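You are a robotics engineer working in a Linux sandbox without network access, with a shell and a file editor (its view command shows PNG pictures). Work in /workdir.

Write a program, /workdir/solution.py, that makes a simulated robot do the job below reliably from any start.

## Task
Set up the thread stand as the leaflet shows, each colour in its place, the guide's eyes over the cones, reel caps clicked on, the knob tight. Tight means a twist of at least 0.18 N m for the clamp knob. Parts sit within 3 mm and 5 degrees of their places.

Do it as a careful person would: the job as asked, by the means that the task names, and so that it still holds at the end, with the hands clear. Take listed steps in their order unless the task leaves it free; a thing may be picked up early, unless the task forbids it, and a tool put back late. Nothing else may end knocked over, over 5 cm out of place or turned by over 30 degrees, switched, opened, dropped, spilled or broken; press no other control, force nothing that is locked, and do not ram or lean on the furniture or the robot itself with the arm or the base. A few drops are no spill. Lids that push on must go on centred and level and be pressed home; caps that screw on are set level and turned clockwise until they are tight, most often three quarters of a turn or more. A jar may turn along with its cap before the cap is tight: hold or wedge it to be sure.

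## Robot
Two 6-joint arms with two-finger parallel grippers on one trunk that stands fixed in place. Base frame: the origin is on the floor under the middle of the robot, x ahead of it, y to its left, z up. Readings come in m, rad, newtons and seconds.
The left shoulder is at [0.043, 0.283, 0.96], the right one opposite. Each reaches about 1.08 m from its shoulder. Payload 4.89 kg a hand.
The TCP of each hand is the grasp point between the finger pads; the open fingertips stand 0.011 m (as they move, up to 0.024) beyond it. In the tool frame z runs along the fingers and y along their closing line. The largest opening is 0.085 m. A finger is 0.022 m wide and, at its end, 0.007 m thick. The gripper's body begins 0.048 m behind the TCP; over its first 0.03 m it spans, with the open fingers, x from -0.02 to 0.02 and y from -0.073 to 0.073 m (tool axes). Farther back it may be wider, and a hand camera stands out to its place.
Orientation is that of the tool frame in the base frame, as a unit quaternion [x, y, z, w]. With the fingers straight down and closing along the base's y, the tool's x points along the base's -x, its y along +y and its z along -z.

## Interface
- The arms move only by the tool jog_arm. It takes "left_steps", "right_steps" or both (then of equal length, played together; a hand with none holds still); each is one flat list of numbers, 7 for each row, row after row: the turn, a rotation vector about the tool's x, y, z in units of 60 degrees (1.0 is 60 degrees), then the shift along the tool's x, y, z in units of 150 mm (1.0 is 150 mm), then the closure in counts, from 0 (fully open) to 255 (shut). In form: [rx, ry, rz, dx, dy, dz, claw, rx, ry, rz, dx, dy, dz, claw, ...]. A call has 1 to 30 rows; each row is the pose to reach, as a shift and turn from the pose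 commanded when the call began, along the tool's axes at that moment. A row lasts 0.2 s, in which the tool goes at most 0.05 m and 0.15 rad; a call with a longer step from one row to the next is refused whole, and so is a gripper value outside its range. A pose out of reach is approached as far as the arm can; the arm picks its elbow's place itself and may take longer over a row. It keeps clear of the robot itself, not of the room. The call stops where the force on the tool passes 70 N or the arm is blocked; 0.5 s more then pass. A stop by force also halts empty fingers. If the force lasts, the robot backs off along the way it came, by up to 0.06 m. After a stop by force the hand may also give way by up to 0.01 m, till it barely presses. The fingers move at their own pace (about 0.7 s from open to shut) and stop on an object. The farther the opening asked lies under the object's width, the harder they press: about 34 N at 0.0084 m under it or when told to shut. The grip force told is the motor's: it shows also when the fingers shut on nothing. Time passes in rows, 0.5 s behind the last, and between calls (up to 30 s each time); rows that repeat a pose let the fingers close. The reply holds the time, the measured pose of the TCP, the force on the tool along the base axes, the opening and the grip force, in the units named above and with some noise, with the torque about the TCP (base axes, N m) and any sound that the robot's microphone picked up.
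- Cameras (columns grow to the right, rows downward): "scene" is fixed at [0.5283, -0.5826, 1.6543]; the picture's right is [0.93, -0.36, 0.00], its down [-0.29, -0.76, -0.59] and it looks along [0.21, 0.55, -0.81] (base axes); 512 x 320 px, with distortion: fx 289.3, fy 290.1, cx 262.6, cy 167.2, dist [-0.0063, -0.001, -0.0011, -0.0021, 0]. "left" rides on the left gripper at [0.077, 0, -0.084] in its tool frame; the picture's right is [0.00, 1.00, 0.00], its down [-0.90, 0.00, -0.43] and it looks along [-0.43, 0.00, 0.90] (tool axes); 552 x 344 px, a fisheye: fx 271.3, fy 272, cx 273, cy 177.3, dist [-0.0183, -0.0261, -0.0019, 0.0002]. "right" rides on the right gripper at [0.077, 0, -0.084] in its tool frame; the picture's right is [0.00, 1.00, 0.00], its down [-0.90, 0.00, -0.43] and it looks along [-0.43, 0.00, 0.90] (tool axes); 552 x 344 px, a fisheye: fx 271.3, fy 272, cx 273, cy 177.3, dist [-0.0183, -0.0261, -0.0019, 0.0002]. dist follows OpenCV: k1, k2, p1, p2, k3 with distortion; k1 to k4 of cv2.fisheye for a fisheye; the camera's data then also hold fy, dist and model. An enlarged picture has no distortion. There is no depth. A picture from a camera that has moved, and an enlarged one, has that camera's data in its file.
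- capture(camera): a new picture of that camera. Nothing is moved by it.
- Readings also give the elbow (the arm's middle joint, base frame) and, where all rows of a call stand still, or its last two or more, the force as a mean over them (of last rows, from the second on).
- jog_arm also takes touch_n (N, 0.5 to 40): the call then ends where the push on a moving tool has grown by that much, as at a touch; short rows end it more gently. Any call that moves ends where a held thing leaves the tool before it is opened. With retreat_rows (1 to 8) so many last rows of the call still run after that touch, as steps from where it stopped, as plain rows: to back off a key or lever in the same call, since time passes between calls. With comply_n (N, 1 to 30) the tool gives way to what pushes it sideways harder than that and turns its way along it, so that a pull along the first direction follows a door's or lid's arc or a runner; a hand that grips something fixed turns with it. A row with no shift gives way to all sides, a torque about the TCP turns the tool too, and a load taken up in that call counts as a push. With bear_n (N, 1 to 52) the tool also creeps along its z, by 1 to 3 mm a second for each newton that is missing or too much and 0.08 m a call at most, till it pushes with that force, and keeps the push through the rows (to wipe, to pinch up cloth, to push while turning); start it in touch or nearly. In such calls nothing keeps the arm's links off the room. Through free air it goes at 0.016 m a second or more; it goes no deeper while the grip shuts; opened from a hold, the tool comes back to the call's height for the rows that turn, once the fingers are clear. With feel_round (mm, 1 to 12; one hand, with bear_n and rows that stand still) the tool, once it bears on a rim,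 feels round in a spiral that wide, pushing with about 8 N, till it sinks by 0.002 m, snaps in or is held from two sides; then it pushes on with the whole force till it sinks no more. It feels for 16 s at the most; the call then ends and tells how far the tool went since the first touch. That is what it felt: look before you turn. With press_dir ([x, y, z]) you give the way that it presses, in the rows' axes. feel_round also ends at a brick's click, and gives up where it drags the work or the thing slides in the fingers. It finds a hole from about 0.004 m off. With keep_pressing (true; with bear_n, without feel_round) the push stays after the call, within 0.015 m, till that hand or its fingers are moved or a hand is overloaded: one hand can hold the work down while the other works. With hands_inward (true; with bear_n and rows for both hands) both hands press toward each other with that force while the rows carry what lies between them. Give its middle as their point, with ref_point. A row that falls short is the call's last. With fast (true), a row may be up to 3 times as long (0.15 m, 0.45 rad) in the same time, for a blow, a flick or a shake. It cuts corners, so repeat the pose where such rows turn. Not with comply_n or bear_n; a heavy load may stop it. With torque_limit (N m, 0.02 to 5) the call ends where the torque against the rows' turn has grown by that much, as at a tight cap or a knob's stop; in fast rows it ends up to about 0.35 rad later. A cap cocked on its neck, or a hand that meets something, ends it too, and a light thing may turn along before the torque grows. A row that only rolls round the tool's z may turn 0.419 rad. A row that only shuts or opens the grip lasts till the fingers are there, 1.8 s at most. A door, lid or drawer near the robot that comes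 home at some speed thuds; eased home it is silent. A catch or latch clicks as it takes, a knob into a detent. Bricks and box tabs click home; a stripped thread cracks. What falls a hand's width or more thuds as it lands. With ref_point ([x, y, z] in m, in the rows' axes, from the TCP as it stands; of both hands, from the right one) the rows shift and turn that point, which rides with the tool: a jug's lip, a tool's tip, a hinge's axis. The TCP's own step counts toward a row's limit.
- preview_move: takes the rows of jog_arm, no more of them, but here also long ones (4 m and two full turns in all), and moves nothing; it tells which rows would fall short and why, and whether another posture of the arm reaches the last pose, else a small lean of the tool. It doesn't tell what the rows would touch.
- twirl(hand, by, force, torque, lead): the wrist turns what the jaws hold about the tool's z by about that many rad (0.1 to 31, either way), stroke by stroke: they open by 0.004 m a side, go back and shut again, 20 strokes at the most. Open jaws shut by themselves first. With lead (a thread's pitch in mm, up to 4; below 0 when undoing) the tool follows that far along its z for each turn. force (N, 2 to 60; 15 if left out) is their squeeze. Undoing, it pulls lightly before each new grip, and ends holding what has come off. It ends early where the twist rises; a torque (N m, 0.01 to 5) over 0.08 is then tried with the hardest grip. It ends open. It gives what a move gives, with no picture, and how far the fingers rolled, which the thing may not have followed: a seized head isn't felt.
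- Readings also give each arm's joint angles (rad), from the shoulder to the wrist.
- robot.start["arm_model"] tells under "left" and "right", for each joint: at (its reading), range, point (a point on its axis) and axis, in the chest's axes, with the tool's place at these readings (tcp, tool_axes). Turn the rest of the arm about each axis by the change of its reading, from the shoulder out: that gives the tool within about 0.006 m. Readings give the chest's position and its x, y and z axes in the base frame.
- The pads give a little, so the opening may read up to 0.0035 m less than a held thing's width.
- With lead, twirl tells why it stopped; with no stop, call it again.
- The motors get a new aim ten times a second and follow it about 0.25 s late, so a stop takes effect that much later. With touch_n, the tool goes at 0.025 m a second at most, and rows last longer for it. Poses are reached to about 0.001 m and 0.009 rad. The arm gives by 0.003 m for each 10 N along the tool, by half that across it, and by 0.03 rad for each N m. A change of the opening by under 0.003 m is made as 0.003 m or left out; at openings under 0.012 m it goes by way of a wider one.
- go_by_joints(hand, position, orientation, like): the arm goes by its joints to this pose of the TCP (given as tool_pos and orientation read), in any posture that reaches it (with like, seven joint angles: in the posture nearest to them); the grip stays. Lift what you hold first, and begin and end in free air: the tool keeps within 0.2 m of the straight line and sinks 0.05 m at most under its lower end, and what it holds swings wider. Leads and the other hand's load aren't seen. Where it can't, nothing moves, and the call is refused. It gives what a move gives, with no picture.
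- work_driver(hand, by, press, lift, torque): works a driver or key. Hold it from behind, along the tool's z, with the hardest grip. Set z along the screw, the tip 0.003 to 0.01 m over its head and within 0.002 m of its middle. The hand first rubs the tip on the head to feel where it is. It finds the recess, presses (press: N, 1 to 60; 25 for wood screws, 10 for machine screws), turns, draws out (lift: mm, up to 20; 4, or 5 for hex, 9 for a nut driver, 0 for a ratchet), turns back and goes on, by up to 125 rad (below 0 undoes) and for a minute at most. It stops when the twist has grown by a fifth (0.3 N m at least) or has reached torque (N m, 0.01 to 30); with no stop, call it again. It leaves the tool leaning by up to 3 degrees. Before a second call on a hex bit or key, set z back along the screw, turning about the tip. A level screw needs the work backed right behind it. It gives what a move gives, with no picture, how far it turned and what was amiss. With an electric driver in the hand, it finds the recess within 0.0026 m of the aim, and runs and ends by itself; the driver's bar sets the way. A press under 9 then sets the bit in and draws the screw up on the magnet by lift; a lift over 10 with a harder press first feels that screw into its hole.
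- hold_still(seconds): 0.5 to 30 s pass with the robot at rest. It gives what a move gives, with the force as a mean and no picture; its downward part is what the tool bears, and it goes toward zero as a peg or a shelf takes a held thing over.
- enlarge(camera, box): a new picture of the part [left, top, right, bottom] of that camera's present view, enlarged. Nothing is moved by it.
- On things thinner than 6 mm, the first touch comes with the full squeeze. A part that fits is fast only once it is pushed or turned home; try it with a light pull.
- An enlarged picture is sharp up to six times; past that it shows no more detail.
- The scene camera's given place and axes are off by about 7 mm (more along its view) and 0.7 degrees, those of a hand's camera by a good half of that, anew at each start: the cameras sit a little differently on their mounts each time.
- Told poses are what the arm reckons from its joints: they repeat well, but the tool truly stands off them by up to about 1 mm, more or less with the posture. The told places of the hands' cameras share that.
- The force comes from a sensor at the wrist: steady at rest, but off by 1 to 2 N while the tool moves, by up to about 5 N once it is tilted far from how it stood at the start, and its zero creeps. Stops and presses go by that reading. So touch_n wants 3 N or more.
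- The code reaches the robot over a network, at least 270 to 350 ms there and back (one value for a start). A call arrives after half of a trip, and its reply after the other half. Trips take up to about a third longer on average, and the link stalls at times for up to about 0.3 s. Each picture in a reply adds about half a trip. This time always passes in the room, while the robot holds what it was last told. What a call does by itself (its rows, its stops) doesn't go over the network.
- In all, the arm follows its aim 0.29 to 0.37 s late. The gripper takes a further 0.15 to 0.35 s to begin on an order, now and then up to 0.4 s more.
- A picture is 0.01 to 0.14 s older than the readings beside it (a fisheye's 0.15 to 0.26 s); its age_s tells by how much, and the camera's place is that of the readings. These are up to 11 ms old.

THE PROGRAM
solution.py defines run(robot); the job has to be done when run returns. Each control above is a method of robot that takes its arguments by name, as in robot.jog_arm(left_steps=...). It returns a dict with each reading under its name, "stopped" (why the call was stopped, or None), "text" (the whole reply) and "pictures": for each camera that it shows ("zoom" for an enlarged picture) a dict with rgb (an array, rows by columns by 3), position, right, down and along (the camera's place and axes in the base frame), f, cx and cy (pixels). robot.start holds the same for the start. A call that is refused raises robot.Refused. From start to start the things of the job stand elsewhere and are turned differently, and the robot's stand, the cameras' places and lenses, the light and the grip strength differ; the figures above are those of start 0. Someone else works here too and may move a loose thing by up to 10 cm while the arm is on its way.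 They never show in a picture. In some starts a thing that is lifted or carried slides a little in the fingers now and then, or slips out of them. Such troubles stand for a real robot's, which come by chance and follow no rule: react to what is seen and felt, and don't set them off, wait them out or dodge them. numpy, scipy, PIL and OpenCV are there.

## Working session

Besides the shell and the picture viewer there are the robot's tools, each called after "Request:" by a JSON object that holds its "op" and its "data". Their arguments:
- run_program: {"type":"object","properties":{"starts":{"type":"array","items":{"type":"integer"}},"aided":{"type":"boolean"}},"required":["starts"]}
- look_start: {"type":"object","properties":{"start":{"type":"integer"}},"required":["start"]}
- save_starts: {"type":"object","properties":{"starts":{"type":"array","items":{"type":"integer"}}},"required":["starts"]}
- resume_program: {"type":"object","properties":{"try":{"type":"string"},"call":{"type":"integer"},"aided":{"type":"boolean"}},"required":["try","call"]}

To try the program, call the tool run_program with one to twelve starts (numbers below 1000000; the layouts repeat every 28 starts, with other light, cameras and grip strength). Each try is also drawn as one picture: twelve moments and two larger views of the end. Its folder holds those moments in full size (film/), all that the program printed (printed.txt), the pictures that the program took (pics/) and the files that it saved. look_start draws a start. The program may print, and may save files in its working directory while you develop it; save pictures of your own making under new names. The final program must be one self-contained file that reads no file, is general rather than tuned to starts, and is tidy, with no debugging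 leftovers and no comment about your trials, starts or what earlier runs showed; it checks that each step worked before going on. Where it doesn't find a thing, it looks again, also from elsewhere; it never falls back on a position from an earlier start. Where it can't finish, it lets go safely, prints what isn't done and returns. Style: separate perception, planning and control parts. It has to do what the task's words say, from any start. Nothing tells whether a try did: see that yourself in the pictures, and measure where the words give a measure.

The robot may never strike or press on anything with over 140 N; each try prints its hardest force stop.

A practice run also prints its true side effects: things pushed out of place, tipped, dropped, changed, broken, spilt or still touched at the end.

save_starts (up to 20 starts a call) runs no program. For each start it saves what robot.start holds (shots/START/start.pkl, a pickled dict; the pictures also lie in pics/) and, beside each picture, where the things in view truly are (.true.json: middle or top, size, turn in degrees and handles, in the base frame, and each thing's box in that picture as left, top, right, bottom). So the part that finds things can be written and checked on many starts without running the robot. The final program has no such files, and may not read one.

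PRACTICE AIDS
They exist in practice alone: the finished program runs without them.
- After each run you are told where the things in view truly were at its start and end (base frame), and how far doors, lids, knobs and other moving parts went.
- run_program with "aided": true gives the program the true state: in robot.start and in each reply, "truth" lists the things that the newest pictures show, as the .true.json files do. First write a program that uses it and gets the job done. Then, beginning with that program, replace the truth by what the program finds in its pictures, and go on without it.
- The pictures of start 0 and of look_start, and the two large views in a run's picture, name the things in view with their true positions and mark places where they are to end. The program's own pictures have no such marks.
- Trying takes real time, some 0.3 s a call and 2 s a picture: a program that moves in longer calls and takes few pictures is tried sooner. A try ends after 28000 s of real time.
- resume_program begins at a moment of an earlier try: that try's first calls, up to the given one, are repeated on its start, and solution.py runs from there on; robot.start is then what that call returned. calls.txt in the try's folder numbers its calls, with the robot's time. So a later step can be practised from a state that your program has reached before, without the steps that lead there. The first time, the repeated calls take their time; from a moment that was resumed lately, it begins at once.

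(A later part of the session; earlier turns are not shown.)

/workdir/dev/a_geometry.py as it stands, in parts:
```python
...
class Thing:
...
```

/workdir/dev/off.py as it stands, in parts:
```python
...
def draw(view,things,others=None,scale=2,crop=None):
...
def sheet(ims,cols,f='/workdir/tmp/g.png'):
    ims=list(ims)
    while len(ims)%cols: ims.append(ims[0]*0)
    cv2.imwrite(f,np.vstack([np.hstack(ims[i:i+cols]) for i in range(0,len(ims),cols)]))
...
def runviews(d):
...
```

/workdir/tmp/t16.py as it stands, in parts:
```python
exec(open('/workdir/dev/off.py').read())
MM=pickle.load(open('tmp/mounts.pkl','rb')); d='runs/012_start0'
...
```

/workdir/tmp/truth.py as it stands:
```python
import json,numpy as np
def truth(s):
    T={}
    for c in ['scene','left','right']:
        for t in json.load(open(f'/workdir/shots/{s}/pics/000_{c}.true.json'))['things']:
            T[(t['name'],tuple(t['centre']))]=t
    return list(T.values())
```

```bash
cd /workdir && cat dev/c_planning.py dev/d_control.py
```

```text
# ======================================================================================
# Planning
# ======================================================================================

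ARM_AXIS, SHOULDER_HEIGHT = np.array([0.06, 0.42]), 0.96
UPPER_ARM, FOREARM, WRIST_ASIDE, WRIST_LINK, TOOL_LENGTH = 0.425, 0.392, 0.134, 0.1, 0.242
ROLL_LIMIT = 2.95
SPARE_TO_TAKE, SPARE_TO_LEAVE = 0.016, 0.008  # how much wider than a part the fingers open
LIFT, HOVER = 0.04, 0.016  # how far a part is lifted at first, and how far over its host it is looked at


class Posture:
    """The arm's shape for a tool pose: the reach that it has to spare, its wrist's roll, its links."""

    def __init__(self, hand, tool):
        side, along = SIDE[hand], tool.R[:, 2]
        shoulder = np.array([ARM_AXIS[0], side * ARM_AXIS[1], SHOULDER_HEIGHT])
        wrist = tool.p - TOOL_LENGTH * along
        x, y, _ = wrist - shoulder
        self.heading = np.arctan2(y, x) + side * np.arcsin(WRIST_ASIDE / max(np.hypot(x, y), 0.2))
        outward, aside = yaw_turn(self.heading).T[:2]
        link = unit(np.cross(along, aside))
        joint = wrist - WRIST_LINK * link
        out, high = (joint - shoulder) @ outward, joint[2] - shoulder[2]
        span = np.hypot(out, high)
        self.spare = min(UPPER_ARM + FOREARM - span, span - 0.22)
        self.roll = np.arctan2(tool.R[:, 0] @ np.cross(along, link), -tool.R[:, 0] @ link)
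        cosine = (span ** 2 + UPPER_ARM ** 2 - FOREARM ** 2) / (2 * span * UPPER_ARM)
        rise = np.arctan2(high, out) + np.arccos(np.clip(cosine, -1, 1))
        elbow = shoulder + UPPER_ARM * (np.cos(rise) * outward + np.sin(rise) * UP)
        forearm_end = joint + side * WRIST_ASIDE * aside
        self.links = [(tool.p - 0.14 * along, wrist - 0.015 * along, 0.042), (wrist, joint - 0.015 * link, 0.047),
                      (joint, forearm_end + side * 0.01 * aside, 0.055), (forearm_end, elbow, 0.052)]

    def holds(self, spare):
        return self.spare >= spare and abs(self.roll) <= ROLL_LIMIT


class Body:
    """The hand at one opening, with what it holds (a thing whose pose is in the tool frame)."""

    def __init__(self, hand, opening, held=None):
        bricks = finger_bricks(opening) + HAND_BODY
        self.hand, self.held = hand, held
        self.centres = np.array([brick.centre for brick in bricks])
        self.halves = np.array([brick.half for brick in bricks])
        self.corners = np.vstack([brick.corners() for brick in bricks])

    def room(self, tool, points, posture=None):
        """The gap between the hand, the arm and the load on one side and points on the other."""
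        local = tool.local(points)
        gaps = [0.05]
        near = local[(np.abs(local - [0.02, 0, -0.05]) < 0.125).all(axis=1)]
        if len(near):
            gaps.append(box_distance(np.abs(near[:, None] - self.centres) - self.halves).min())
        for start, end, radius in (posture or Posture(self.hand, tool)).links:
            low = min(start[2], end[2]) - radius
            gaps.append(low - TABLE_HEIGHT)
            high = points[points[:, 2] > low - 0.05]
            if len(high):
                share = np.clip((high - start) @ (end - start) / ((end - start) ** 2).sum(), 0, 1)
                gaps.append(np.linalg.norm(high - start - share[:, None] * (end - start), axis=1).min() - radius)
        if self.held and len(points):
            gaps.append(self.held.distance(local).min())
        return min(gaps)

    def depth(self, tool):
        """How far the lowest point of the hand or its load hangs under the TCP."""
        points = np.vstack([self.corners, self.held.skin()]) if self.held else self.corners
        return -(points @ tool.R[2]).min()


def skin_of(things):
    return np.vstack([np.zeros((0, 3))] + [thing.skin() for thing in things])


def skin_and_shade(things):
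    """The skin, and the space under what hangs high: the hand cannot come straight down there."""
    points = skin_of(things)
    high = skin_of(thing for thing in things if thing.pose.p[2] > TABLE_HEIGHT + 0.15)[::3]
    return np.vstack([points] + [high - depth * UP for depth in np.arange(0.025, 0.19, 0.025)])


@dataclass(frozen=True)
class Grip:
    """Where a part is held. The tool's axis crosses the part's at `crossing`; the tips stay over `floor`."""
    width: float
    floor: float
    crossing: float
    azimuths: tuple = None
    offset: float = 0.0
    cost: float = 0.0

    @property
    def point(self):
        return np.array([self.offset, 0, self.crossing])

    def tool(self, azimuth, lean):
        """The tool's pose in the part's frame."""
        axes = tool_axes(azimuth, lean)
        beyond = (self.crossing - self.floor - PAD_HALF_WIDTH * abs(np.sin(lean))) / np.cos(lean)
        return Pose(self.point + (beyond - fingertip(self.width)) * axes[:, 2], axes)


ACROSS_Y, ACROSS_X = (0, np.pi), (np.pi / 2, -np.pi / 2)
GRIPS = {
    "mast": [Grip(0.010, 0.148, 0.168, ACROSS_Y), Grip(0.016, 0.148, 0.168, ACROSS_X, cost=0.3)],
    "holder": [Grip(0.022, 0.0365, 0.047)],
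    **{f"{colour} cone": [Grip(0.024, 0.098, 0.109)] for colour in CONE_COLOURS},
    **{f"{colour} reel": [Grip(0.030, 0.035, 0.048)] for colour in REEL_COLOURS},
    "cap": [Grip(0.015, 0.0037, 0.014)],
    "cushion": [Grip(0.040, 0.010, 0.021)],
    "guide": [Grip(0.018, 0.002, 0.013, ACROSS_Y, offset, cost=(offset / 0.03) ** 2)
              for offset in (0.018, -0.018, 0.04, -0.04, 0.065, -0.065)],
    "knob": [Grip(0.028, 0.010, 0.021)],
}
# How far under its host's top a part has to get to be on it; a cap is pressed on from the top.
BITES = {"cushion": 0.0035, "knob": 0.003, "cap": -0.004}
AZIMUTHS = np.arange(0, 360, 10) * DEG
LEANS = sorted(np.arange(-55, 56, 5) * DEG, key=abs)


@dataclass
class Station:
    """A way to stand at a part: the tool's pose in the part's frame and what it costs."""
    cost: float
    tool: Pose


def station(body, part, tool_in_part, rise, points, to_beat=np.inf):
    """Judges one tool pose at a part, from which the hand must be able to go up by `rise`."""
    tool = part.pose * tool_in_part
    low, high = Posture(body.hand, tool), Posture(body.hand, tool.raised(rise))
    spare = min(low.spare, high.spare)
    if not (low.holds(0.012) and high.holds(0.012)):
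        return None
    cost = (max(0.04 - spare, 0) / 0.02) ** 2 + 0.1 * (low.roll / np.pi) ** 2 + 4 * max(abs(low.roll) - 2.7, 0)
    if cost >= to_beat:
        return None
    lowest = tool.p[2] - body.depth(tool)
    room = body.room(tool, points[points[:, 2] > lowest - 0.001], low)
    if room < 0.002 or body.room(tool, part.skin(), low) < 0.0003 or lowest < TABLE_HEIGHT:
        return None
    cost += (max(0.018 - room, 0) / 0.007) ** 2
    return Station(cost, tool_in_part) if cost < to_beat else None


def best_station(body, part, tools, rise, points):
    best = None
    for tool in tools:
        best = station(body, part, tool, rise, points, best.cost if best else np.inf) or best
    return best


def foot_sight(tool_in_part):
    """The angle, from the fingers' way toward the camera's side, at which the camera sees the part's foot."""
    x, _, z = tool_in_part.inverse().p - CAMERA_PLACE
    return np.arctan2(x, z)


@dataclass(eq=False)
class Place:
    """Where a part goes: its foot's pose on a host (None: the table), and how far over that it meets the host."""
    kind: str
    host: str
    seat: Pose
    rise: float = 0.0

    def pose(self, things):
        hosts = [thing for thing in things if thing.kind == self.host]
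        return hosts[0].pose * self.seat if hosts else self.seat


def assembly_places(cones, reels):
    """The leaflet's steps in their order."""
    def on_base(kind, at, seat, entry):
        return Place(kind, "base", Pose([*at, seat]), entry - seat)

    return ([on_base("mast", SOCKET, PLATE_TOP, SOCKET_TOP)]
            + [on_base("holder", pin, PLATE_TOP, CONE_PIN_TOP) for pin in CONE_PINS]
            + [on_base(f"{colour} cone", pin, PLATE_TOP + HOLDER_FLANGE, CONE_PIN_TOP)
               for colour, pin in zip(cones, CONE_PINS)]
            + [on_base(f"{colour} reel", pin, PLATE_TOP, REEL_PIN_TOP) for colour, pin in zip(reels, REEL_PINS)]
            + [on_base("cap", pin, PLATE_TOP + REEL_TOP, REEL_PIN_TOP) for pin in REEL_PINS]
            + [on_base("cushion", RING, PLATE_TOP, RING_TOP),
               Place("guide", "mast", Pose(MAST_SHOULDER * UP), MAST_LENGTH - MAST_SHOULDER),
               Place("knob", "guide", Pose(GUIDE_TOP * UP), MAST_LENGTH - MAST_SHOULDER - GUIDE_TOP)])


@dataclass
class Plan:
    """How a part is taken and set down; it is let go `drop` over its place and slides down the rest."""
    cost: float
    part: Thing
    place: Place
    hand: str
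    grip: Grip
    take: Pose
    put: Pose
    drop: float


def cheapest(plans):
    return min(filter(None, plans), key=lambda plan: plan.cost, default=None)


def ways_round(kind, tool_in_part):
    """The tool poses, in the part's frame, that hold it alike."""
    yaws = {"mast": (0, np.pi), "guide": (0,)}.get(kind, AZIMUTHS)
    return [Pose(R=yaw_turn(yaw)) * tool_in_part for yaw in yaws]


def plan_put(hand, grip, tool_in_part, place, drop, things, points):
    """The best way round in which to set down a part that is held so."""
    goal = Thing(place.kind, place.pose(things).raised(drop))
    return best_station(Body(hand, grip.width + SPARE_TO_LEAVE), goal, ways_round(place.kind, tool_in_part),
                        place.rise - drop + HOVER, points)


def plan_transfer(part, place, things, drop=0.0):
    """The cheapest way to bring a part to a place in one grip."""
    points = skin_and_shade([thing for thing in things if thing is not part])
    best = None
    for lean, grip, hand in itertools.product(LEANS, GRIPS[part.kind], HANDS):
        cost = grip.cost + (lean / (28 * DEG)) ** 2 + drop / 0.0075
        if (best and cost >= best.cost) or foot_sight(grip.tool(0, lean)) > 7 * DEG:
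            continue
        for azimuth in grip.azimuths or (0,):
            tool = grip.tool(azimuth, lean)
            put = plan_put(hand, grip, tool, place, drop, things, points)
            take = put and best_station(Body(hand, grip.width + SPARE_TO_TAKE), part,
                                        [tool] if grip.azimuths else ways_round(part.kind, tool), LIFT, points)
            if take:
                best = cheapest([best, Plan(cost + take.cost + put.cost, part, place, hand, grip,
                                            take.tool, put.tool, drop)])
    return best


def free_spots(part, things, top, count=4):
    """Places on the table, near the part and within reach of both arms, with room for the hand round them."""
    free = cv2.erode(top, np.ones((3, 3)))
    points = skin_of(thing for thing in things if thing is not part)
    cells = np.clip(np.round((points[:, :2] - GRID[0, 0]) / CELL).astype(int), 0, np.array(top.shape) - 1)
    free[cells[:, 0], cells[:, 1]] = 0
    room = CELL * cv2.distanceTransform(np.uint8(free), cv2.DIST_L2, 5) - BOUNDS[part.kind].half[:2].max()
    reach = np.hypot(GRID[..., 0] - ARM_AXIS[0], np.abs(GRID[..., 1]) + ARM_AXIS[1])
    cost = (20 * np.maximum(0.06 - room, 0) + 10 * np.maximum(reach - 0.82, 0)
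            + np.linalg.norm(GRID - part.pose.p[:2], axis=-1) + np.where(room < 0.02, np.inf, 0))
    for _ in range(count):
        cell = np.unravel_index(cost.argmin(), cost.shape)
        if not np.isfinite(cost[cell]):
            return
        for yaw in np.arange(4 if part.kind == "guide" else 1) * np.pi / 2:
            yield Place(part.kind, None, Pose([*GRID[cell], TABLE_HEIGHT], yaw_turn(yaw)))
        cost[np.linalg.norm(GRID - GRID[cell], axis=-1) < 0.09] = np.inf


def plan_step(parts, place, things, top):
    """The cheapest way to bring one of the parts to its place: at once, or else to a better spot first."""
    drops = (0, 0.02) if place.kind.endswith(("reel", "holder")) else (0,)

    def direct(part, others):
        return cheapest(plan_transfer(part, place, others, drop) for drop in drops)

    best = cheapest(direct(part, things) for part in parts)
    if place.kind == "mast" or (best and best.cost < 5):
        return best
    for part in parts:
        for spot in free_spots(part, things, top):
            onward = direct(Thing(part.kind, spot.seat), [thing for thing in things if thing is not part])
            first = onward and plan_transfer(part, spot, things)
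            if first:
                first.cost = 0.5 * first.cost + onward.cost + 2
                best = cheapest([best, first])
    return best


def replan_put(plan, held, place, things, top):
    """A new way to set down a part that is in the fingers already: at its place, or else on the table."""
    tool_in_part, points = held.pose.inverse(), skin_and_shade(things)
    spots = [] if place and place.kind == "mast" else list(free_spots(plan.part, things, top))
    for goal, drop in [(place, 0.0), (place, plan.drop)] * bool(place) + [(spot, 0.0) for spot in spots]:
        put = plan_put(plan.hand, plan.grip, tool_in_part, goal, drop, things, points)
        if put:
            return replace(plan, place=goal, put=put.tool, drop=drop)
    raise Setback(f"there is no way to set the {held.kind} down")


@dataclass
class Strokes:
    """How the knob is screwed down: from this tool pose (in the knob's frame), clockwise by `sweep`."""
    cost: float
    hand: str
    tool: Pose
    sweep: float


def plan_strokes(knob, things):
    """The hand and the lean with which the knob can be turned far in each stroke."""
    points = skin_of(thing for thing in things if thing.kind not in ("knob", "mast"))
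    grip, options = GRIPS["knob"][0], []
    for hand, lean in itertools.product(HANDS, np.arange(0, 46, 5) * DEG):
        body = Body(hand, grip.width + SPARE_TO_TAKE)
        stations = [station(body, knob, grip.tool(azimuth, lean), LIFT, points) for azimuth in AZIMUTHS]
        for first, steps in itertools.product(range(len(stations)), range(4, 16)):
            swept = [stations[first - i] for i in range(steps + 1)]
            if all(swept):
                sweep = steps * AZIMUTHS[1]
                cost = max(s.cost for s in swept) + (lean / (35 * DEG)) ** 2 + np.pi / sweep
                options.append(Strokes(cost, hand, swept[0].tool, sweep))
    return cheapest(options)


def glide(start, goal, pace=0.045, spin=None):
    """Poses along a straight way, a row apart. The tool turns about the vertical by `spin` in all."""
    if spin is None:
        spin = wrap(azimuth_of(goal) - azimuth_of(start))
    rest = turn_vector(yaw_turn(-spin) @ goal.R @ start.R.T)
    angle = np.hypot(spin, np.linalg.norm(rest)) if abs(rest[2]) < 0.02 else abs(spin) + np.linalg.norm(rest)
    count = int(np.ceil(max(np.linalg.norm(goal.p - start.p) / pace, angle / 0.135, 1e-6)))
    return [Pose(start.p + share * (goal.p - start.p), yaw_turn(share * spin) @ turn(share * rest) @ start.R)
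            for share in np.arange(1, count + 1) / count]


def within_reach(hand, tool, spare=0.008):
    """The pose, drawn back toward the shoulder as far as the arm needs."""
    inward = unit(np.array([ARM_AXIS[0], SIDE[hand] * ARM_AXIS[1], tool.p[2]]) - tool.p)
    for _ in range(6):
        missing = spare - Posture(hand, tool).spare
        if missing <= 0:
            break
        tool = tool.shifted((missing + 0.001) * inward)
    return tool


def route_margin(body, start, poses, points):
    """By how much a way keeps the gap that it should: a small one straight over its ends, else a wide one."""
    ends = [(end, min(0.5 * body.room(end, points), 0.004)) for end in (start, poses[-1])]
    margin, last, roll = np.inf, start, Posture(body.hand, start).roll
    for pose in poses:
        for tool in glide(last, pose, 0.016):
            posture = Posture(body.hand, tool)
            if posture.spare < 0.002 or abs(posture.roll) > ROLL_LIMIT + 0.07 or abs(posture.roll - roll) > 1:
                return -np.inf
            wanted = min([0.022] + [gap + 0.5 * np.linalg.norm((tool.p - end.p)[:2])
                                    + 0.1 * np.linalg.norm(tool.R - end.R) for end, gap in ends])
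            margin, roll = min(margin, body.room(tool, points, posture) - wanted), posture.roll
        last = pose
    return margin


def plan_route(body, start, goal, things, headroom):
    """A way up, across and down again; across, nothing hangs lower than `headroom` over the table."""
    points = skin_of(things)
    lowest = TABLE_HEIGHT + headroom + max(body.depth(start), body.depth(goal))
    short = wrap(azimuth_of(goal) - azimuth_of(start))
    best = (-0.012, None)
    for extra in (0, 0.03, 0.06, 0.1, 0.14, 0.19):
        over_start, over_goal = (end.raised(max(lowest + extra - end.p[2], 0)) for end in (start, goal))
        for spin in (short, short - np.copysign(2 * np.pi, short)):
            legs = (glide(start, over_start, 0.03) + [over_start] + glide(over_start, over_goal, 0.042, spin)
                    + [over_goal] + glide(over_goal, goal, 0.03))
            poses = [within_reach(body.hand, pose) for pose in legs]
            margin = route_margin(body, start, poses, points)
            if margin >= 0:
                return poses
            if margin > best[0]:
                best = (margin, poses)
    if best[1] is None:
        raise Setback("there is no free way for the hand")
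    return best[1]


def viewpoint(target, distance, azimuth, lean):
    """The tool pose from which the camera has `target` in the middle of what the hand leaves free."""
    axes = tool_axes(azimuth, lean)
    sight = np.array([-np.sin(16 * DEG), 0, np.cos(16 * DEG)])
    return Pose(target - axes @ (CAMERA_PLACE + distance * sight), axes)


def descent(top, bottom, marks):
    """Heights, a row apart, that pass the marks slowly."""
    heights = [top]
    while heights[-1] > bottom:
        near = min(abs(heights[-1] - mark) for mark in marks) < 0.008
        heights.append(max(heights[-1] - (0.0016 if near else 0.005), bottom))
    return heights[1:]


def search_pattern(pitch=0.0016):
    """Level shifts: none, then two rings."""
    return [np.zeros(3)] + [ring * pitch * yaw_turn(angle)[:, 0] for ring in (1, 2)
                            for angle in np.arange(6 * ring) * np.pi / (3 * ring)]


# ======================================================================================
# Control
# ======================================================================================

WIDE, MEDIUM = (103, 0, 443, 340), (143, 0, 403, 260)  # parts of a hand camera's picture


class Arm:
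    """One arm with its gripper and camera. Rows count from the commanded pose, so that is kept track of."""

    def __init__(self, robot, hand):
        self.robot, self.hand = robot, hand
        self.reply = robot.start
        self.aim = self.tool
        self.claw = 0
        self.mount = np.zeros(6)
        self.held = None

    def reading(self, name):
        return np.array(self.reply[f"{self.hand}_{name}"], float)

    @property
    def tool(self):
        return Pose(self.reading("tool_pos"), Rotation.from_quat(self.reading("orientation")).as_matrix())

    @property
    def opening(self):
        return float(self.reading("opening"))

    @property
    def load(self):
        """The held thing where it is now."""
        return Thing(self.held.kind, self.tool * self.held.pose)

    @property
    def body(self):
        return Body(self.hand, max(self.opening, WIDEST * (1 - self.claw / 255)), self.held)

    def set_opening(self, opening):
        """Takes effect with the next rows."""
        self.claw = float(np.clip(255 * (1 - opening / WIDEST), 0, 255))

    def rows(self, poses):
        steps = []
        for pose in poses:
            step = self.aim.inverse() * pose
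            steps += [*turn_vector(step.R) / (60 * DEG), *step.p / 0.15, self.claw]
        return {f"{self.hand}_steps": [float(value) for value in steps]}

    def take_reply(self, reply, asked, free):
        """Notes a reply. In free air the aim is drawn toward the measured pose, so that it cannot drift."""
        self.reply = reply
        error = asked.inverse() * self.tool
        astray = np.linalg.norm(error.p) > 0.002 or np.linalg.norm(turn_vector(error.R)) > 0.015
        share = 1.0 if reply["stopped"] or (free and astray) else 0.15 * free
        self.aim = asked * Pose(share * error.p, turn(share * turn_vector(error.R)))

    def follow(self, poses, free=True, **options):
        """Goes through the poses, a row each; tells why the arm stopped, if it did."""
        rows, last = [], self.aim
        for pose in poses:
            rows += glide(last, pose, 0.049)
            last = pose
        while rows:
            turned = [np.linalg.norm(turn_vector(self.aim.R.T @ row.R)) > 2.9 for row in rows[:28]]
            count = turned.index(True) if any(turned) else len(turned)
            part, rows = rows[:count], rows[count:]
            self.take_reply(self.robot.jog_arm(**self.rows(part), **options), part[-1], free)
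            note("  jog", self.hand, len(part), {k: v for k, v in options.items() if k != "press_dir"}, (self.reply["stopped"] or "")[:110], "t", self.reply.get("t"), "p", self.tool.p, "off", 1000 * (self.tool.p - part[-1].p), "F", self.reading("contact_force"), "M", self.reading("moment"), "open %.4f" % self.opening, [l for l in self.reply["text"].splitlines() if l.startswith("heard")])  # DEV
            if self.reply["stopped"]:
                return self.reply["stopped"]
        return None

    def move(self, poses):
        """Goes along a way through free air and comes to rest."""
        stopped = self.follow(poses + poses[-1:])
        if stopped:
            raise Setback(f"the {self.hand} arm was stopped: {stopped}")

    def grip(self, opening):
        """Opens or shuts the fingers where the hand stands."""
        self.set_opening(opening)
        self.follow([self.aim], free=False)

    def feel_along(self, poses, force):
        """Goes along a straight way till something is touched; tells whether it was."""
        start, way = self.aim, poses[-1].p - self.aim.p
        if not self.follow(poses, free=False, touch_n=force):
            return False
        if "measured" not in self.reply["stopped"]:
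            self.aim = Pose(start.p + way * (way @ (self.tool.p - start.p)) / (way @ way), self.aim.R)
        return True

    def approach(self, goal):
        """Goes straight to the goal, where nothing should be in the way."""
        if self.feel_along(glide(self.aim, goal, 0.005), 4.5):
            raise Setback(f"the {self.hand} hand touched something on its way")

    def bear_down(self, force, spiral):
        """Pushes down with that force and feels round for the way in."""
        down = [float(value) for value in self.aim.R.T @ -UP]
        self.follow([self.aim] * 4, free=False, bear_n=force, feel_round=spiral, press_dir=down)
        self.aim = self.tool

    def swing(self, axis, angle, pace, **options):
        """Turns the hand about an upright axis; tells why it stopped, if it did."""
        count = int(np.ceil(abs(angle) / pace))
        rows = [self.aim.nudged([0, 0, 0, 0, 0, angle * (i + 1) / count], Pose(axis)) for i in range(count)]
        return self.follow(rows, free=False, **options)

    def rise(self, height, pace=0.015):
        self.move([within_reach(self.hand, pose) for pose in glide(self.aim, self.aim.raised(height), pace)])

    def heard(self, sound):
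        return any(sound in line for line in self.reply["text"].splitlines() if line.startswith("heard"))

    def look(self, box=WIDE, past_load=False):
        picture = self.robot.enlarge(camera=self.hand, box=list(box))["pictures"]["zoom"]
        view = View(picture, self.tool, self.opening, self.mount, self.held if past_load else None)
        keep_view(self, view)  # DEV
        return view
```

```bash
cd /workdir && cat dev/off.py dev/x_debug.py dev/build.sh; ls runs/015_start29; cat runs/015_start29/printed.txt
```

```text
"""offline helpers"""
import sys,glob,json,re,time,pickle
sys.path.insert(0,'/workdir/tmp')
from truth import truth
for f in sorted(glob.glob('/workdir/dev/[a-e]_*.py')): exec(compile(open(f).read(),f,'exec'))
np.set_printoptions(precision=4,suppress=True,linewidth=170)
CAM_R=np.array([[0,1,0],[-0.9029,0,-0.4299],[-0.4299,0,0.9029]]).T
def load(f,mount=None,opening=0.085):
    j=json.load(open(f[:-4]+'.json')); j['rgb']=cv2.imread(f)[:,:,::-1]
    v=View(j,None,opening,np.zeros(6) if mount is None else mount); v.tool=v.told*Pose(CAMERA_PLACE,CAM_R).inverse(); v.name=f
    return v
NAMES={'thread stand base':'base','cone holder':'holder','red overlock cone':'red cone','yellow overlock cone':'yellow cone','blue overlock cone':'blue cone','green cotton reel':'green reel','purple cotton reel':'purple reel','pin cushion':'cushion','guide mast':'mast','thread guide':'guide','reel cap':'cap','clamp knob':'knob'}
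def true_things(s):
    out=[]
    for t in truth(s%28):
        if t['name'] not in NAMES: continue
        k=NAMES[t['name']]; P=Pose([*t['centre'][:2],t['foot_top_z'][0]],yaw_turn(t['yaw']*DEG))
        if k=='guide': P=P*Pose([0,0.0235,0])
        out.append(Thing(k,P))
        if k=='mast': out.append(Thing('block',P.raised(-0.006)))
    return out
def draw(view,things,others=None,scale=2,crop=None):
    im=(view.rgb[:,:,::-1]*255).astype(np.uint8).copy()
    im[view.open_to_view()<0.5,0]=90
    im=cv2.resize(im,None,fx=scale,fy=scale,interpolation=cv2.INTER_CUBIC)
    for t in things:
        e=EdgeSet.of_thing(view,t,[o for o in (others if others is not None else things) if o is not t])
        if not len(e): continue
        e.match(t.pose,2.5); ok=(e.found>0.5)&(np.abs(e.misfit(t.pose))<1.5)
        for u,o in zip(e.projected(t.pose)[0],ok):
            cv2.circle(im,tuple(np.round(((u+0.5)*scale-0.5)*8).astype(int)),int(5*scale),(0,255,0) if o else (0,0,255),-1,cv2.LINE_AA,3)
    return im
def sheet(ims,cols,f='/workdir/tmp/g.png'):
    ims=list(ims)
    while len(ims)%cols: ims.append(ims[0]*0)
    cv2.imwrite(f,np.vstack([np.hstack(ims[i:i+cols]) for i in range(0,len(ims),cols)]))
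def survey_views(d):
    F=sorted(glob.glob(d+'/pics/*zoom.png')); m={h:np.zeros(6) for h in HANDS}
    return [load(f,m['right' if i in(1,3) else 'left']) for i,f in enumerate(F)],m

def calviews(d):
    s=int(d.split('start')[1]); vs,m=survey_views(d); M,p,R=pickle.load(open(f'/workdir/tmp/cal{s}.pkl','rb'))
    for h in HANDS: m[h][:]=M[h]
    return s,vs
def layout(s):
    T=true_things(s); L=pickle.load(open('/workdir/tmp/leaflets.pkl','rb'))
    T.append(Thing('leaflet',Pose(*L[s]) if s in L else Pose([1.04,0.03,0.742],yaw_turn(-np.pi/2)@turn([np.pi/3,0,0]))))
    return T
def runviews(d):
    F=sorted(glob.glob(d+'/pics/*zoom.png')); V=pickle.load(open(d+'/views.pkl','rb')); out=[]
    F=F[len(F)-len(V):] if len(F)>len(V) else F
    for f,r in zip(F,V):
        v=load(f,r['mount'].copy(),r['opening']); v.tool=Pose(*r['tool']); v.hand=r['hand']
        v.things=[Thing(k,Pose(p,R)) for k,p,R in r['things']]
        v.held=r['held'] and Thing(r['held'][0],Pose(*r['held'][1:])); out.append(v)
    return out


import pickle, time
np.set_printoptions(precision=4, suppress=True, linewidth=250)
LOG = open("log.txt", "w")
VIEWS = []
def note(*a):
    print(*a, file=LOG, flush=True)
def say(*a):
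    print(*a); note(*a)
def keep_view(arm, view):
    VIEWS.append(dict(hand=arm.hand, tool=(view.tool.p, view.tool.R), opening=view.opening, mount=arm.mount.copy(), told=view.told.p,
                      held=arm.held and (arm.held.kind, arm.held.pose.p, arm.held.pose.R),
                      things=[(t.kind, t.pose.p, t.pose.R) for t in JOB[0].things]))
    note("  view", len(VIEWS) - 1, "t", arm.reply.get("t"))
    pickle.dump(VIEWS, open("views.pkl", "wb"))
JOB = []
def mm(v): return np.round(1000 * np.asarray(v), 1)
def show(fit, ref):
    d = ref.inverse() * fit.pose
    return "sup %.2f n %d shift %s turn %s" % (fit.support, fit.count, mm(fit.pose.p - ref.p), np.round(turn_vector(fit.pose.R @ ref.R.T) / DEG, 1))
#!/bin/bash
# build.sh [final]: joins the parts into solution.py
cd /workdir/dev
if [ "$1" = final ]; then cat [a-e]_*.py | grep -v '# DEV$' > ../solution.py; else cat [a-e]_*.py x_debug.py $1 > ../solution.py; fi
python -m py_compile ../solution.py && wc -l ../solution.py
calls.txt
film
film.png
log.txt
pics
printed.txt
solution.py
views.pkl
calibrated 0.95 [0.8852 0.0735 0.7396] 96.9 [ 1.5 -0.4 -5.3  2.9 -3.5  1.1] [ 0.7 -1.8  1.4 -6.1 -0.3 -0.6]
mast r15 tries 0 h -0.6>-0.6 | sup 0.99 [-0.2  0.   0.1] tilt 0.1 yaw 0.3
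holder r15 tries 0 h -0.3>-0.3 | sup 0.96 [ 0.4  0.1 -0.1] tilt 0.5 yaw -0.0
holder l-35 tries 0 h -0.7>-0.7 | sup 0.77 [ 0.6 -0.2 -0.1] tilt 1.1 yaw 0.0
holder l0 tries 0 h -0.0>-0.0 | sup 0.91 [ 0.2 -0.1  0.3] tilt 0.5 yaw 0.0
red cone l20 tries 0 h -0.1>-0.1 | sup 0.97 [-0.6  0.6  0.4] tilt 0.4 yaw 0.0
yellow cone l5 tries 0 h 0.1>0.1 | sup 0.98 [ 0.9 -0.1  0.4] tilt 0.3 yaw -0.0
blue cone l0 tries 0 h 0.1>0.1 | sup 0.95 [ 0.  -0.3  1.6] tilt 0.6 yaw -0.0
green reel r20 tries 0 h 29.2>20.8 | sup 0.94 [-0.1 -0.2 -0.2] tilt 0.5 yaw -0.0
staged purple reel r0 tries 0 h 0.2>0.2
purple reel l20 tries 5 h 19.5>19.5 | sup 0.89 [0.3 0.5 0.2] tilt 0.3 yaw -0.0
cap r20 tries 0 h 6.3>4.2 | sup 0.99 [-0.1  0.2  1.2] tilt 1.2 yaw 0.0
cap r30 tries 0 h 11.8>1.1 | sup 0.80 [-0.5 -0.4  1.1] tilt 1.8 yaw -0.0
cushion l5 tries 0 h 1.1>1.1 | sup 0.97 [-0.1 -0.4  0.5] tilt 0.1 yaw 0.0
guide l0 tries 0 h 0.5>0.5 | sup 0.99 [1.2 0.1 0.1] tilt 0.1 yaw 0.1
knob r15 tries 0 h 7.4>7.4 | sup 0.84 [1.4 0.5 5.7] tilt 0.3 yaw -0.0
knob: the guide is not where it was
   looked round: base 0.95 missing []
knob: the guide is not where it was
   looked round: base 0.96 missing []
knob: the guide is not where it was
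   looked round: base 0.95 missing []
knob: the guide is not where it was
   looked round: base 0.58 missing []
knob: the guide is not where it was
   looked round: base 0.59 missing []
knob: the guide is not where it was
Stopped: the knob could not be fitted. Not done: tighten the knob.
```

```bash
cd /workdir && grep -v "^  jog\|^    " runs/015_start29/log.txt | sed -n '/== guide/,$p' | cut -c1-200 | head -80
```

```text
== guide left cost 1.8 Grip(width=0.018, floor=0.002, crossing=0.013, azimuths=(0, 3.141592653589793), offset=-0.04, cost=1.7777777777777781) 0 mast
  view 54 t 516.2
refit guide sup 1.00 n 102 shift [-0.2  0.9  0.3] turn [ 0.  0. -0.]
  view 55 t 519.0
refit guide sup 0.97 n 64 shift [0.3 0.3 0.2] turn [0.  0.  0.1]
  view 56 t 530.8
held guide sup 1.00 n 51 shift [ 0.5  0.3 -0.2] turn [-0.1 -0.1  0. ] in tool [0.2 0.5 0.2]
track mast sup 0.75 n 49 shift [-0.1  1.8  0. ] turn [ 0.1  0.  -0.2]
enter 0 [0. 0. 0.] height 0.5
  view 57 t 540.2
track base sup 1.00 n 48 shift [-0.1  0.6  0.3] turn [0. 0. 0.]
guide l0 tries 0 h 0.5>0.5 | sup 0.99 [1.2 0.1 0.1] tilt 0.1 yaw 0.1
== knob right cost 0.6 Grip(width=0.028, floor=0.01, crossing=0.021, azimuths=None, offset=0.0, cost=0.0) 0 guide
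  view 58 t 549.9
refit knob sup 0.95 n 64 shift [-0.4  0.2  0.3] turn [0. 0. 0.]
  view 59 t 552.5
refit knob sup 0.90 n 70 shift [-0.2 -0.   0.7] turn [0. 0. 0.]
  view 60 t 565.1
held knob sup 0.79 n 43 shift [ 0.1 -0.5 -0.1] turn [ 0. -0. -0.] in tool [ 0.3 -0.4 -0. ]
track guide sup 0.94 n 107 shift [-0.6 -1.7 -0.4] turn [0.2 0.1 0. ]
enter 0 [0. 0. 0.] height 7.4
  view 61 t 572.5
track base sup 0.93 n 81 shift [-0.3 -0.2  0.6] turn [ 0.  0. -0.]
knob r15 tries 0 h 7.4>7.4 | sup 0.84 [1.4 0.5 5.7] tilt 0.3 yaw -0.0
  view 62 t 584.2
track guide sup 0.99 n 88 shift [ 0.8  0.6 -0.7] turn [-0.   0.2  0.1]
knob sup 0.82 n 70 shift [-0.8 -1.3  8.6] turn [-0.6  0.1  0. ]
stroke 150 False None
stroke 150 False None
stroke 150 False None
stroke 150 False None
stroke 150 False None
stroke 150 False None
stroke 150 False None
stroke 150 False None
stroke 150 False None
stroke 150 False None
stroke 150 False None
stroke 150 False None
stroke 150 False None
stroke 150 False None
stroke 78 False stopped in row 12 (left hand): the torque grew by the amount asked; the commanded pose is now the measured one
stroke 8 True stopped in row 5 (left hand): the torque grew by the amount asked; the commanded pose is now the measured one
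  view 63 t 811.0
track guide sup 0.39 n 95 shift [ 1.6  1.3 -0.3] turn [-0.2  0.4 -1.2]
SETBACK the guide is not where it was
  view 64 t 817.2
  view 65 t 820.9
  view 66 t 829.3
  view 67 t 833.0
   looked round: base 0.95 missing []
  view 68 t 842.8
track guide sup 0.49 n 88 shift [ 4.6  5.  -0.3] turn [-0.1  0.3 -1.4]
SETBACK the guide is not where it was
  view 69 t 849.0
  view 70 t 852.8
  view 71 t 860.5
  view 72 t 864.3
   looked round: base 0.96 missing []
  view 73 t 874.0
track guide sup 0.45 n 85 shift [4.8 4.5 0.4] turn [ 0.3  0.5 -1.5]
SETBACK the guide is not where it was
  view 74 t 880.2
  view 75 t 883.9
  view 76 t 891.8
  view 77 t 895.5
   looked round: base 0.95 missing []
  view 78 t 905.2
track guide sup 0.44 n 84 shift [0.5 7.4 0.6] turn [ 0.1 -0.1  0.9]
SETBACK the guide is not where it was
  view 79 t 911.5
  view 80 t 915.6
  view 81 t 923.4
  view 82 t 927.1
   looked round: base 0.58 missing []
  view 83 t 937.8
track guide sup 0.35 n 65 shift [-0.8 -1.6  0.3] turn [ 0.6 -0.  -0.4]
SETBACK the guide is not where it was
  view 84 t 944.2
  view 85 t 948.0
```

View /workdir/runs/015_start29/film.png

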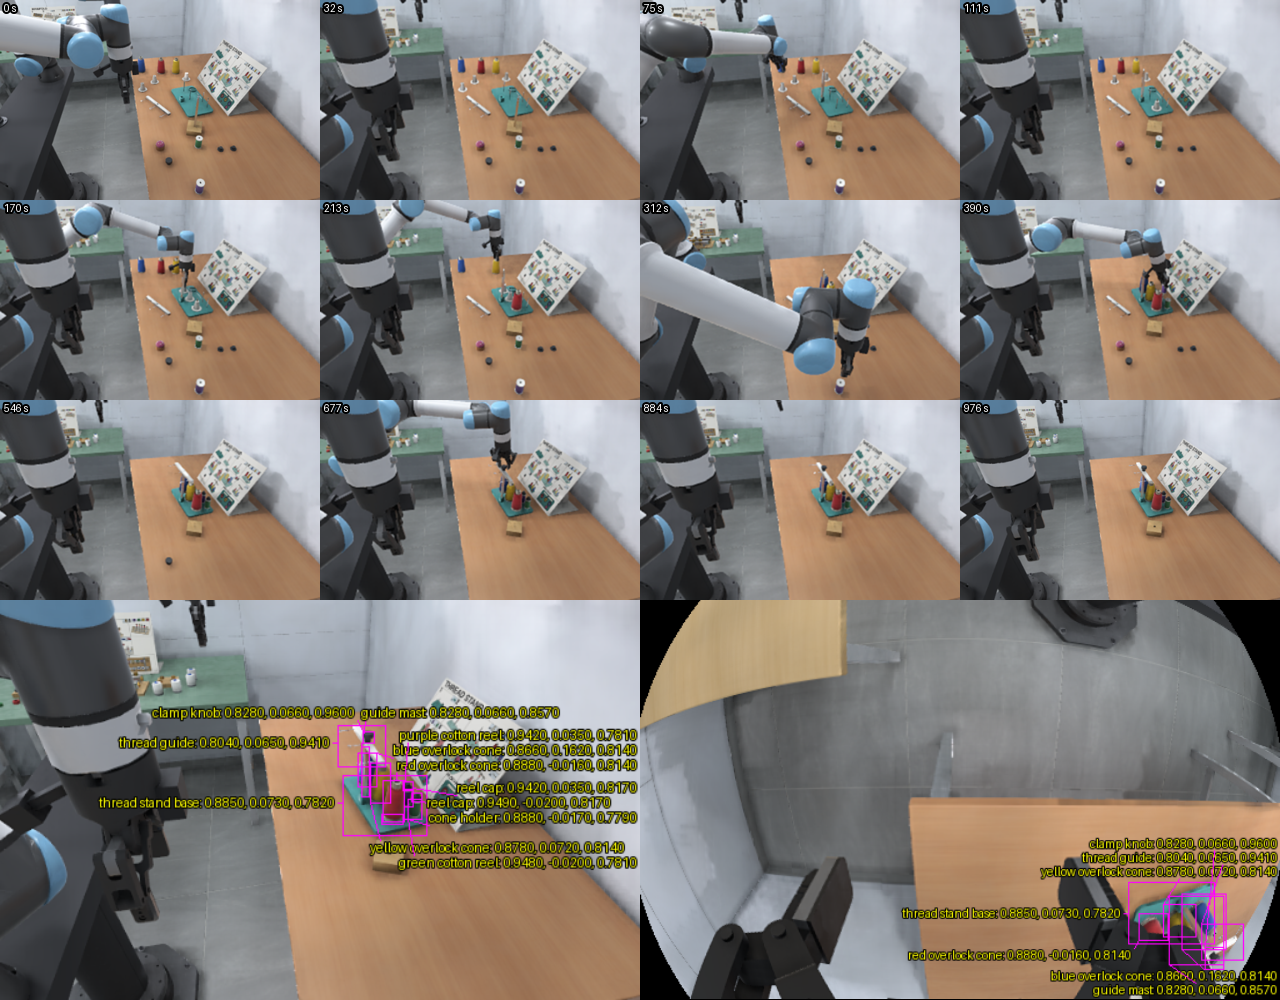

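```bash
cd /workdir && cat > tmp/v.py <<'E'
# usage: v.py rundir idx[:kind,kind] ...
import sys
exec(open('/workdir/dev/off.py').read())
d=sys.argv[1]; V=runviews(d)
ims=[]
for a in sys.argv[2:]:
    i,_,k=a.partition(':'); v=V[int(i)]
    T=list(v.things)+([Thing(v.held.kind,v.tool*v.held.pose)] if v.held else [])
    sel=[t for t in T if any(t.kind.endswith(x) for x in k.split(',') if x)]
    im=draw(v,sel,T,scale=1)
    im=cv2.resize(im,(620,620),interpolation=cv2.INTER_AREA)
    cv2.putText(im,a,(5,20),0,0.6,(255,255,0),2); ims.append(im)
print(V[0].rgb.shape)
sheet(ims,min(3,len(ims)))
E
python tmp/v.py runs/015_start29 54:guide 55:guide 56:guide,mast 57:guide 62:guide 63:guide; grep "guide" runs/015_start29/log.txt | head -5; python - <<'E'
import sys; sys.path.insert(0,'/workdir/tmp')
from truth import truth
for t in truth(1):
    if 'guide' in t['name'] or 'base' in t['name']: print(t)
E
```

```text
(552, 552, 3)
    guide [0.6846 0.0636 0.7398] -62
    guide [0.686  0.0639 0.7396] -62
== guide left cost 1.8 Grip(width=0.018, floor=0.002, crossing=0.013, azimuths=(0, 3.141592653589793), offset=-0.04, cost=1.7777777777777781) 0 mast
refit guide sup 1.00 n 102 shift [-0.2  0.9  0.3] turn [ 0.  0. -0.]
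refit guide sup 0.97 n 64 shift [0.3 0.3 0.2] turn [0.  0.  0.1]
{'name': 'thread stand base', 'centre': [0.885, 0.073, 0.782], 'size': [0.28, 0.156, 0.084], 'yaw': 97.0, 'tilt': 0, 'foot_top_z': [0.74, 0.824], 'box': [312, 228, 434, 314]}
{'name': 'guide mast', 'centre': [0.828, -0.165, 0.849], 'size': [0.016, 0.01, 0.205], 'yaw': -114.0, 'tilt': 0, 'foot_top_z': [0.746, 0.951], 'box': [261, 255, 274, 337]}
{'name': 'thread guide', 'centre': [0.665, 0.053, 0.747], 'size': [0.21, 0.065, 0.014], 'yaw': -62.0, 'tilt': 0, 'foot_top_z': [0.74, 0.754], 'box': [336, 139, 437, 217]}
```

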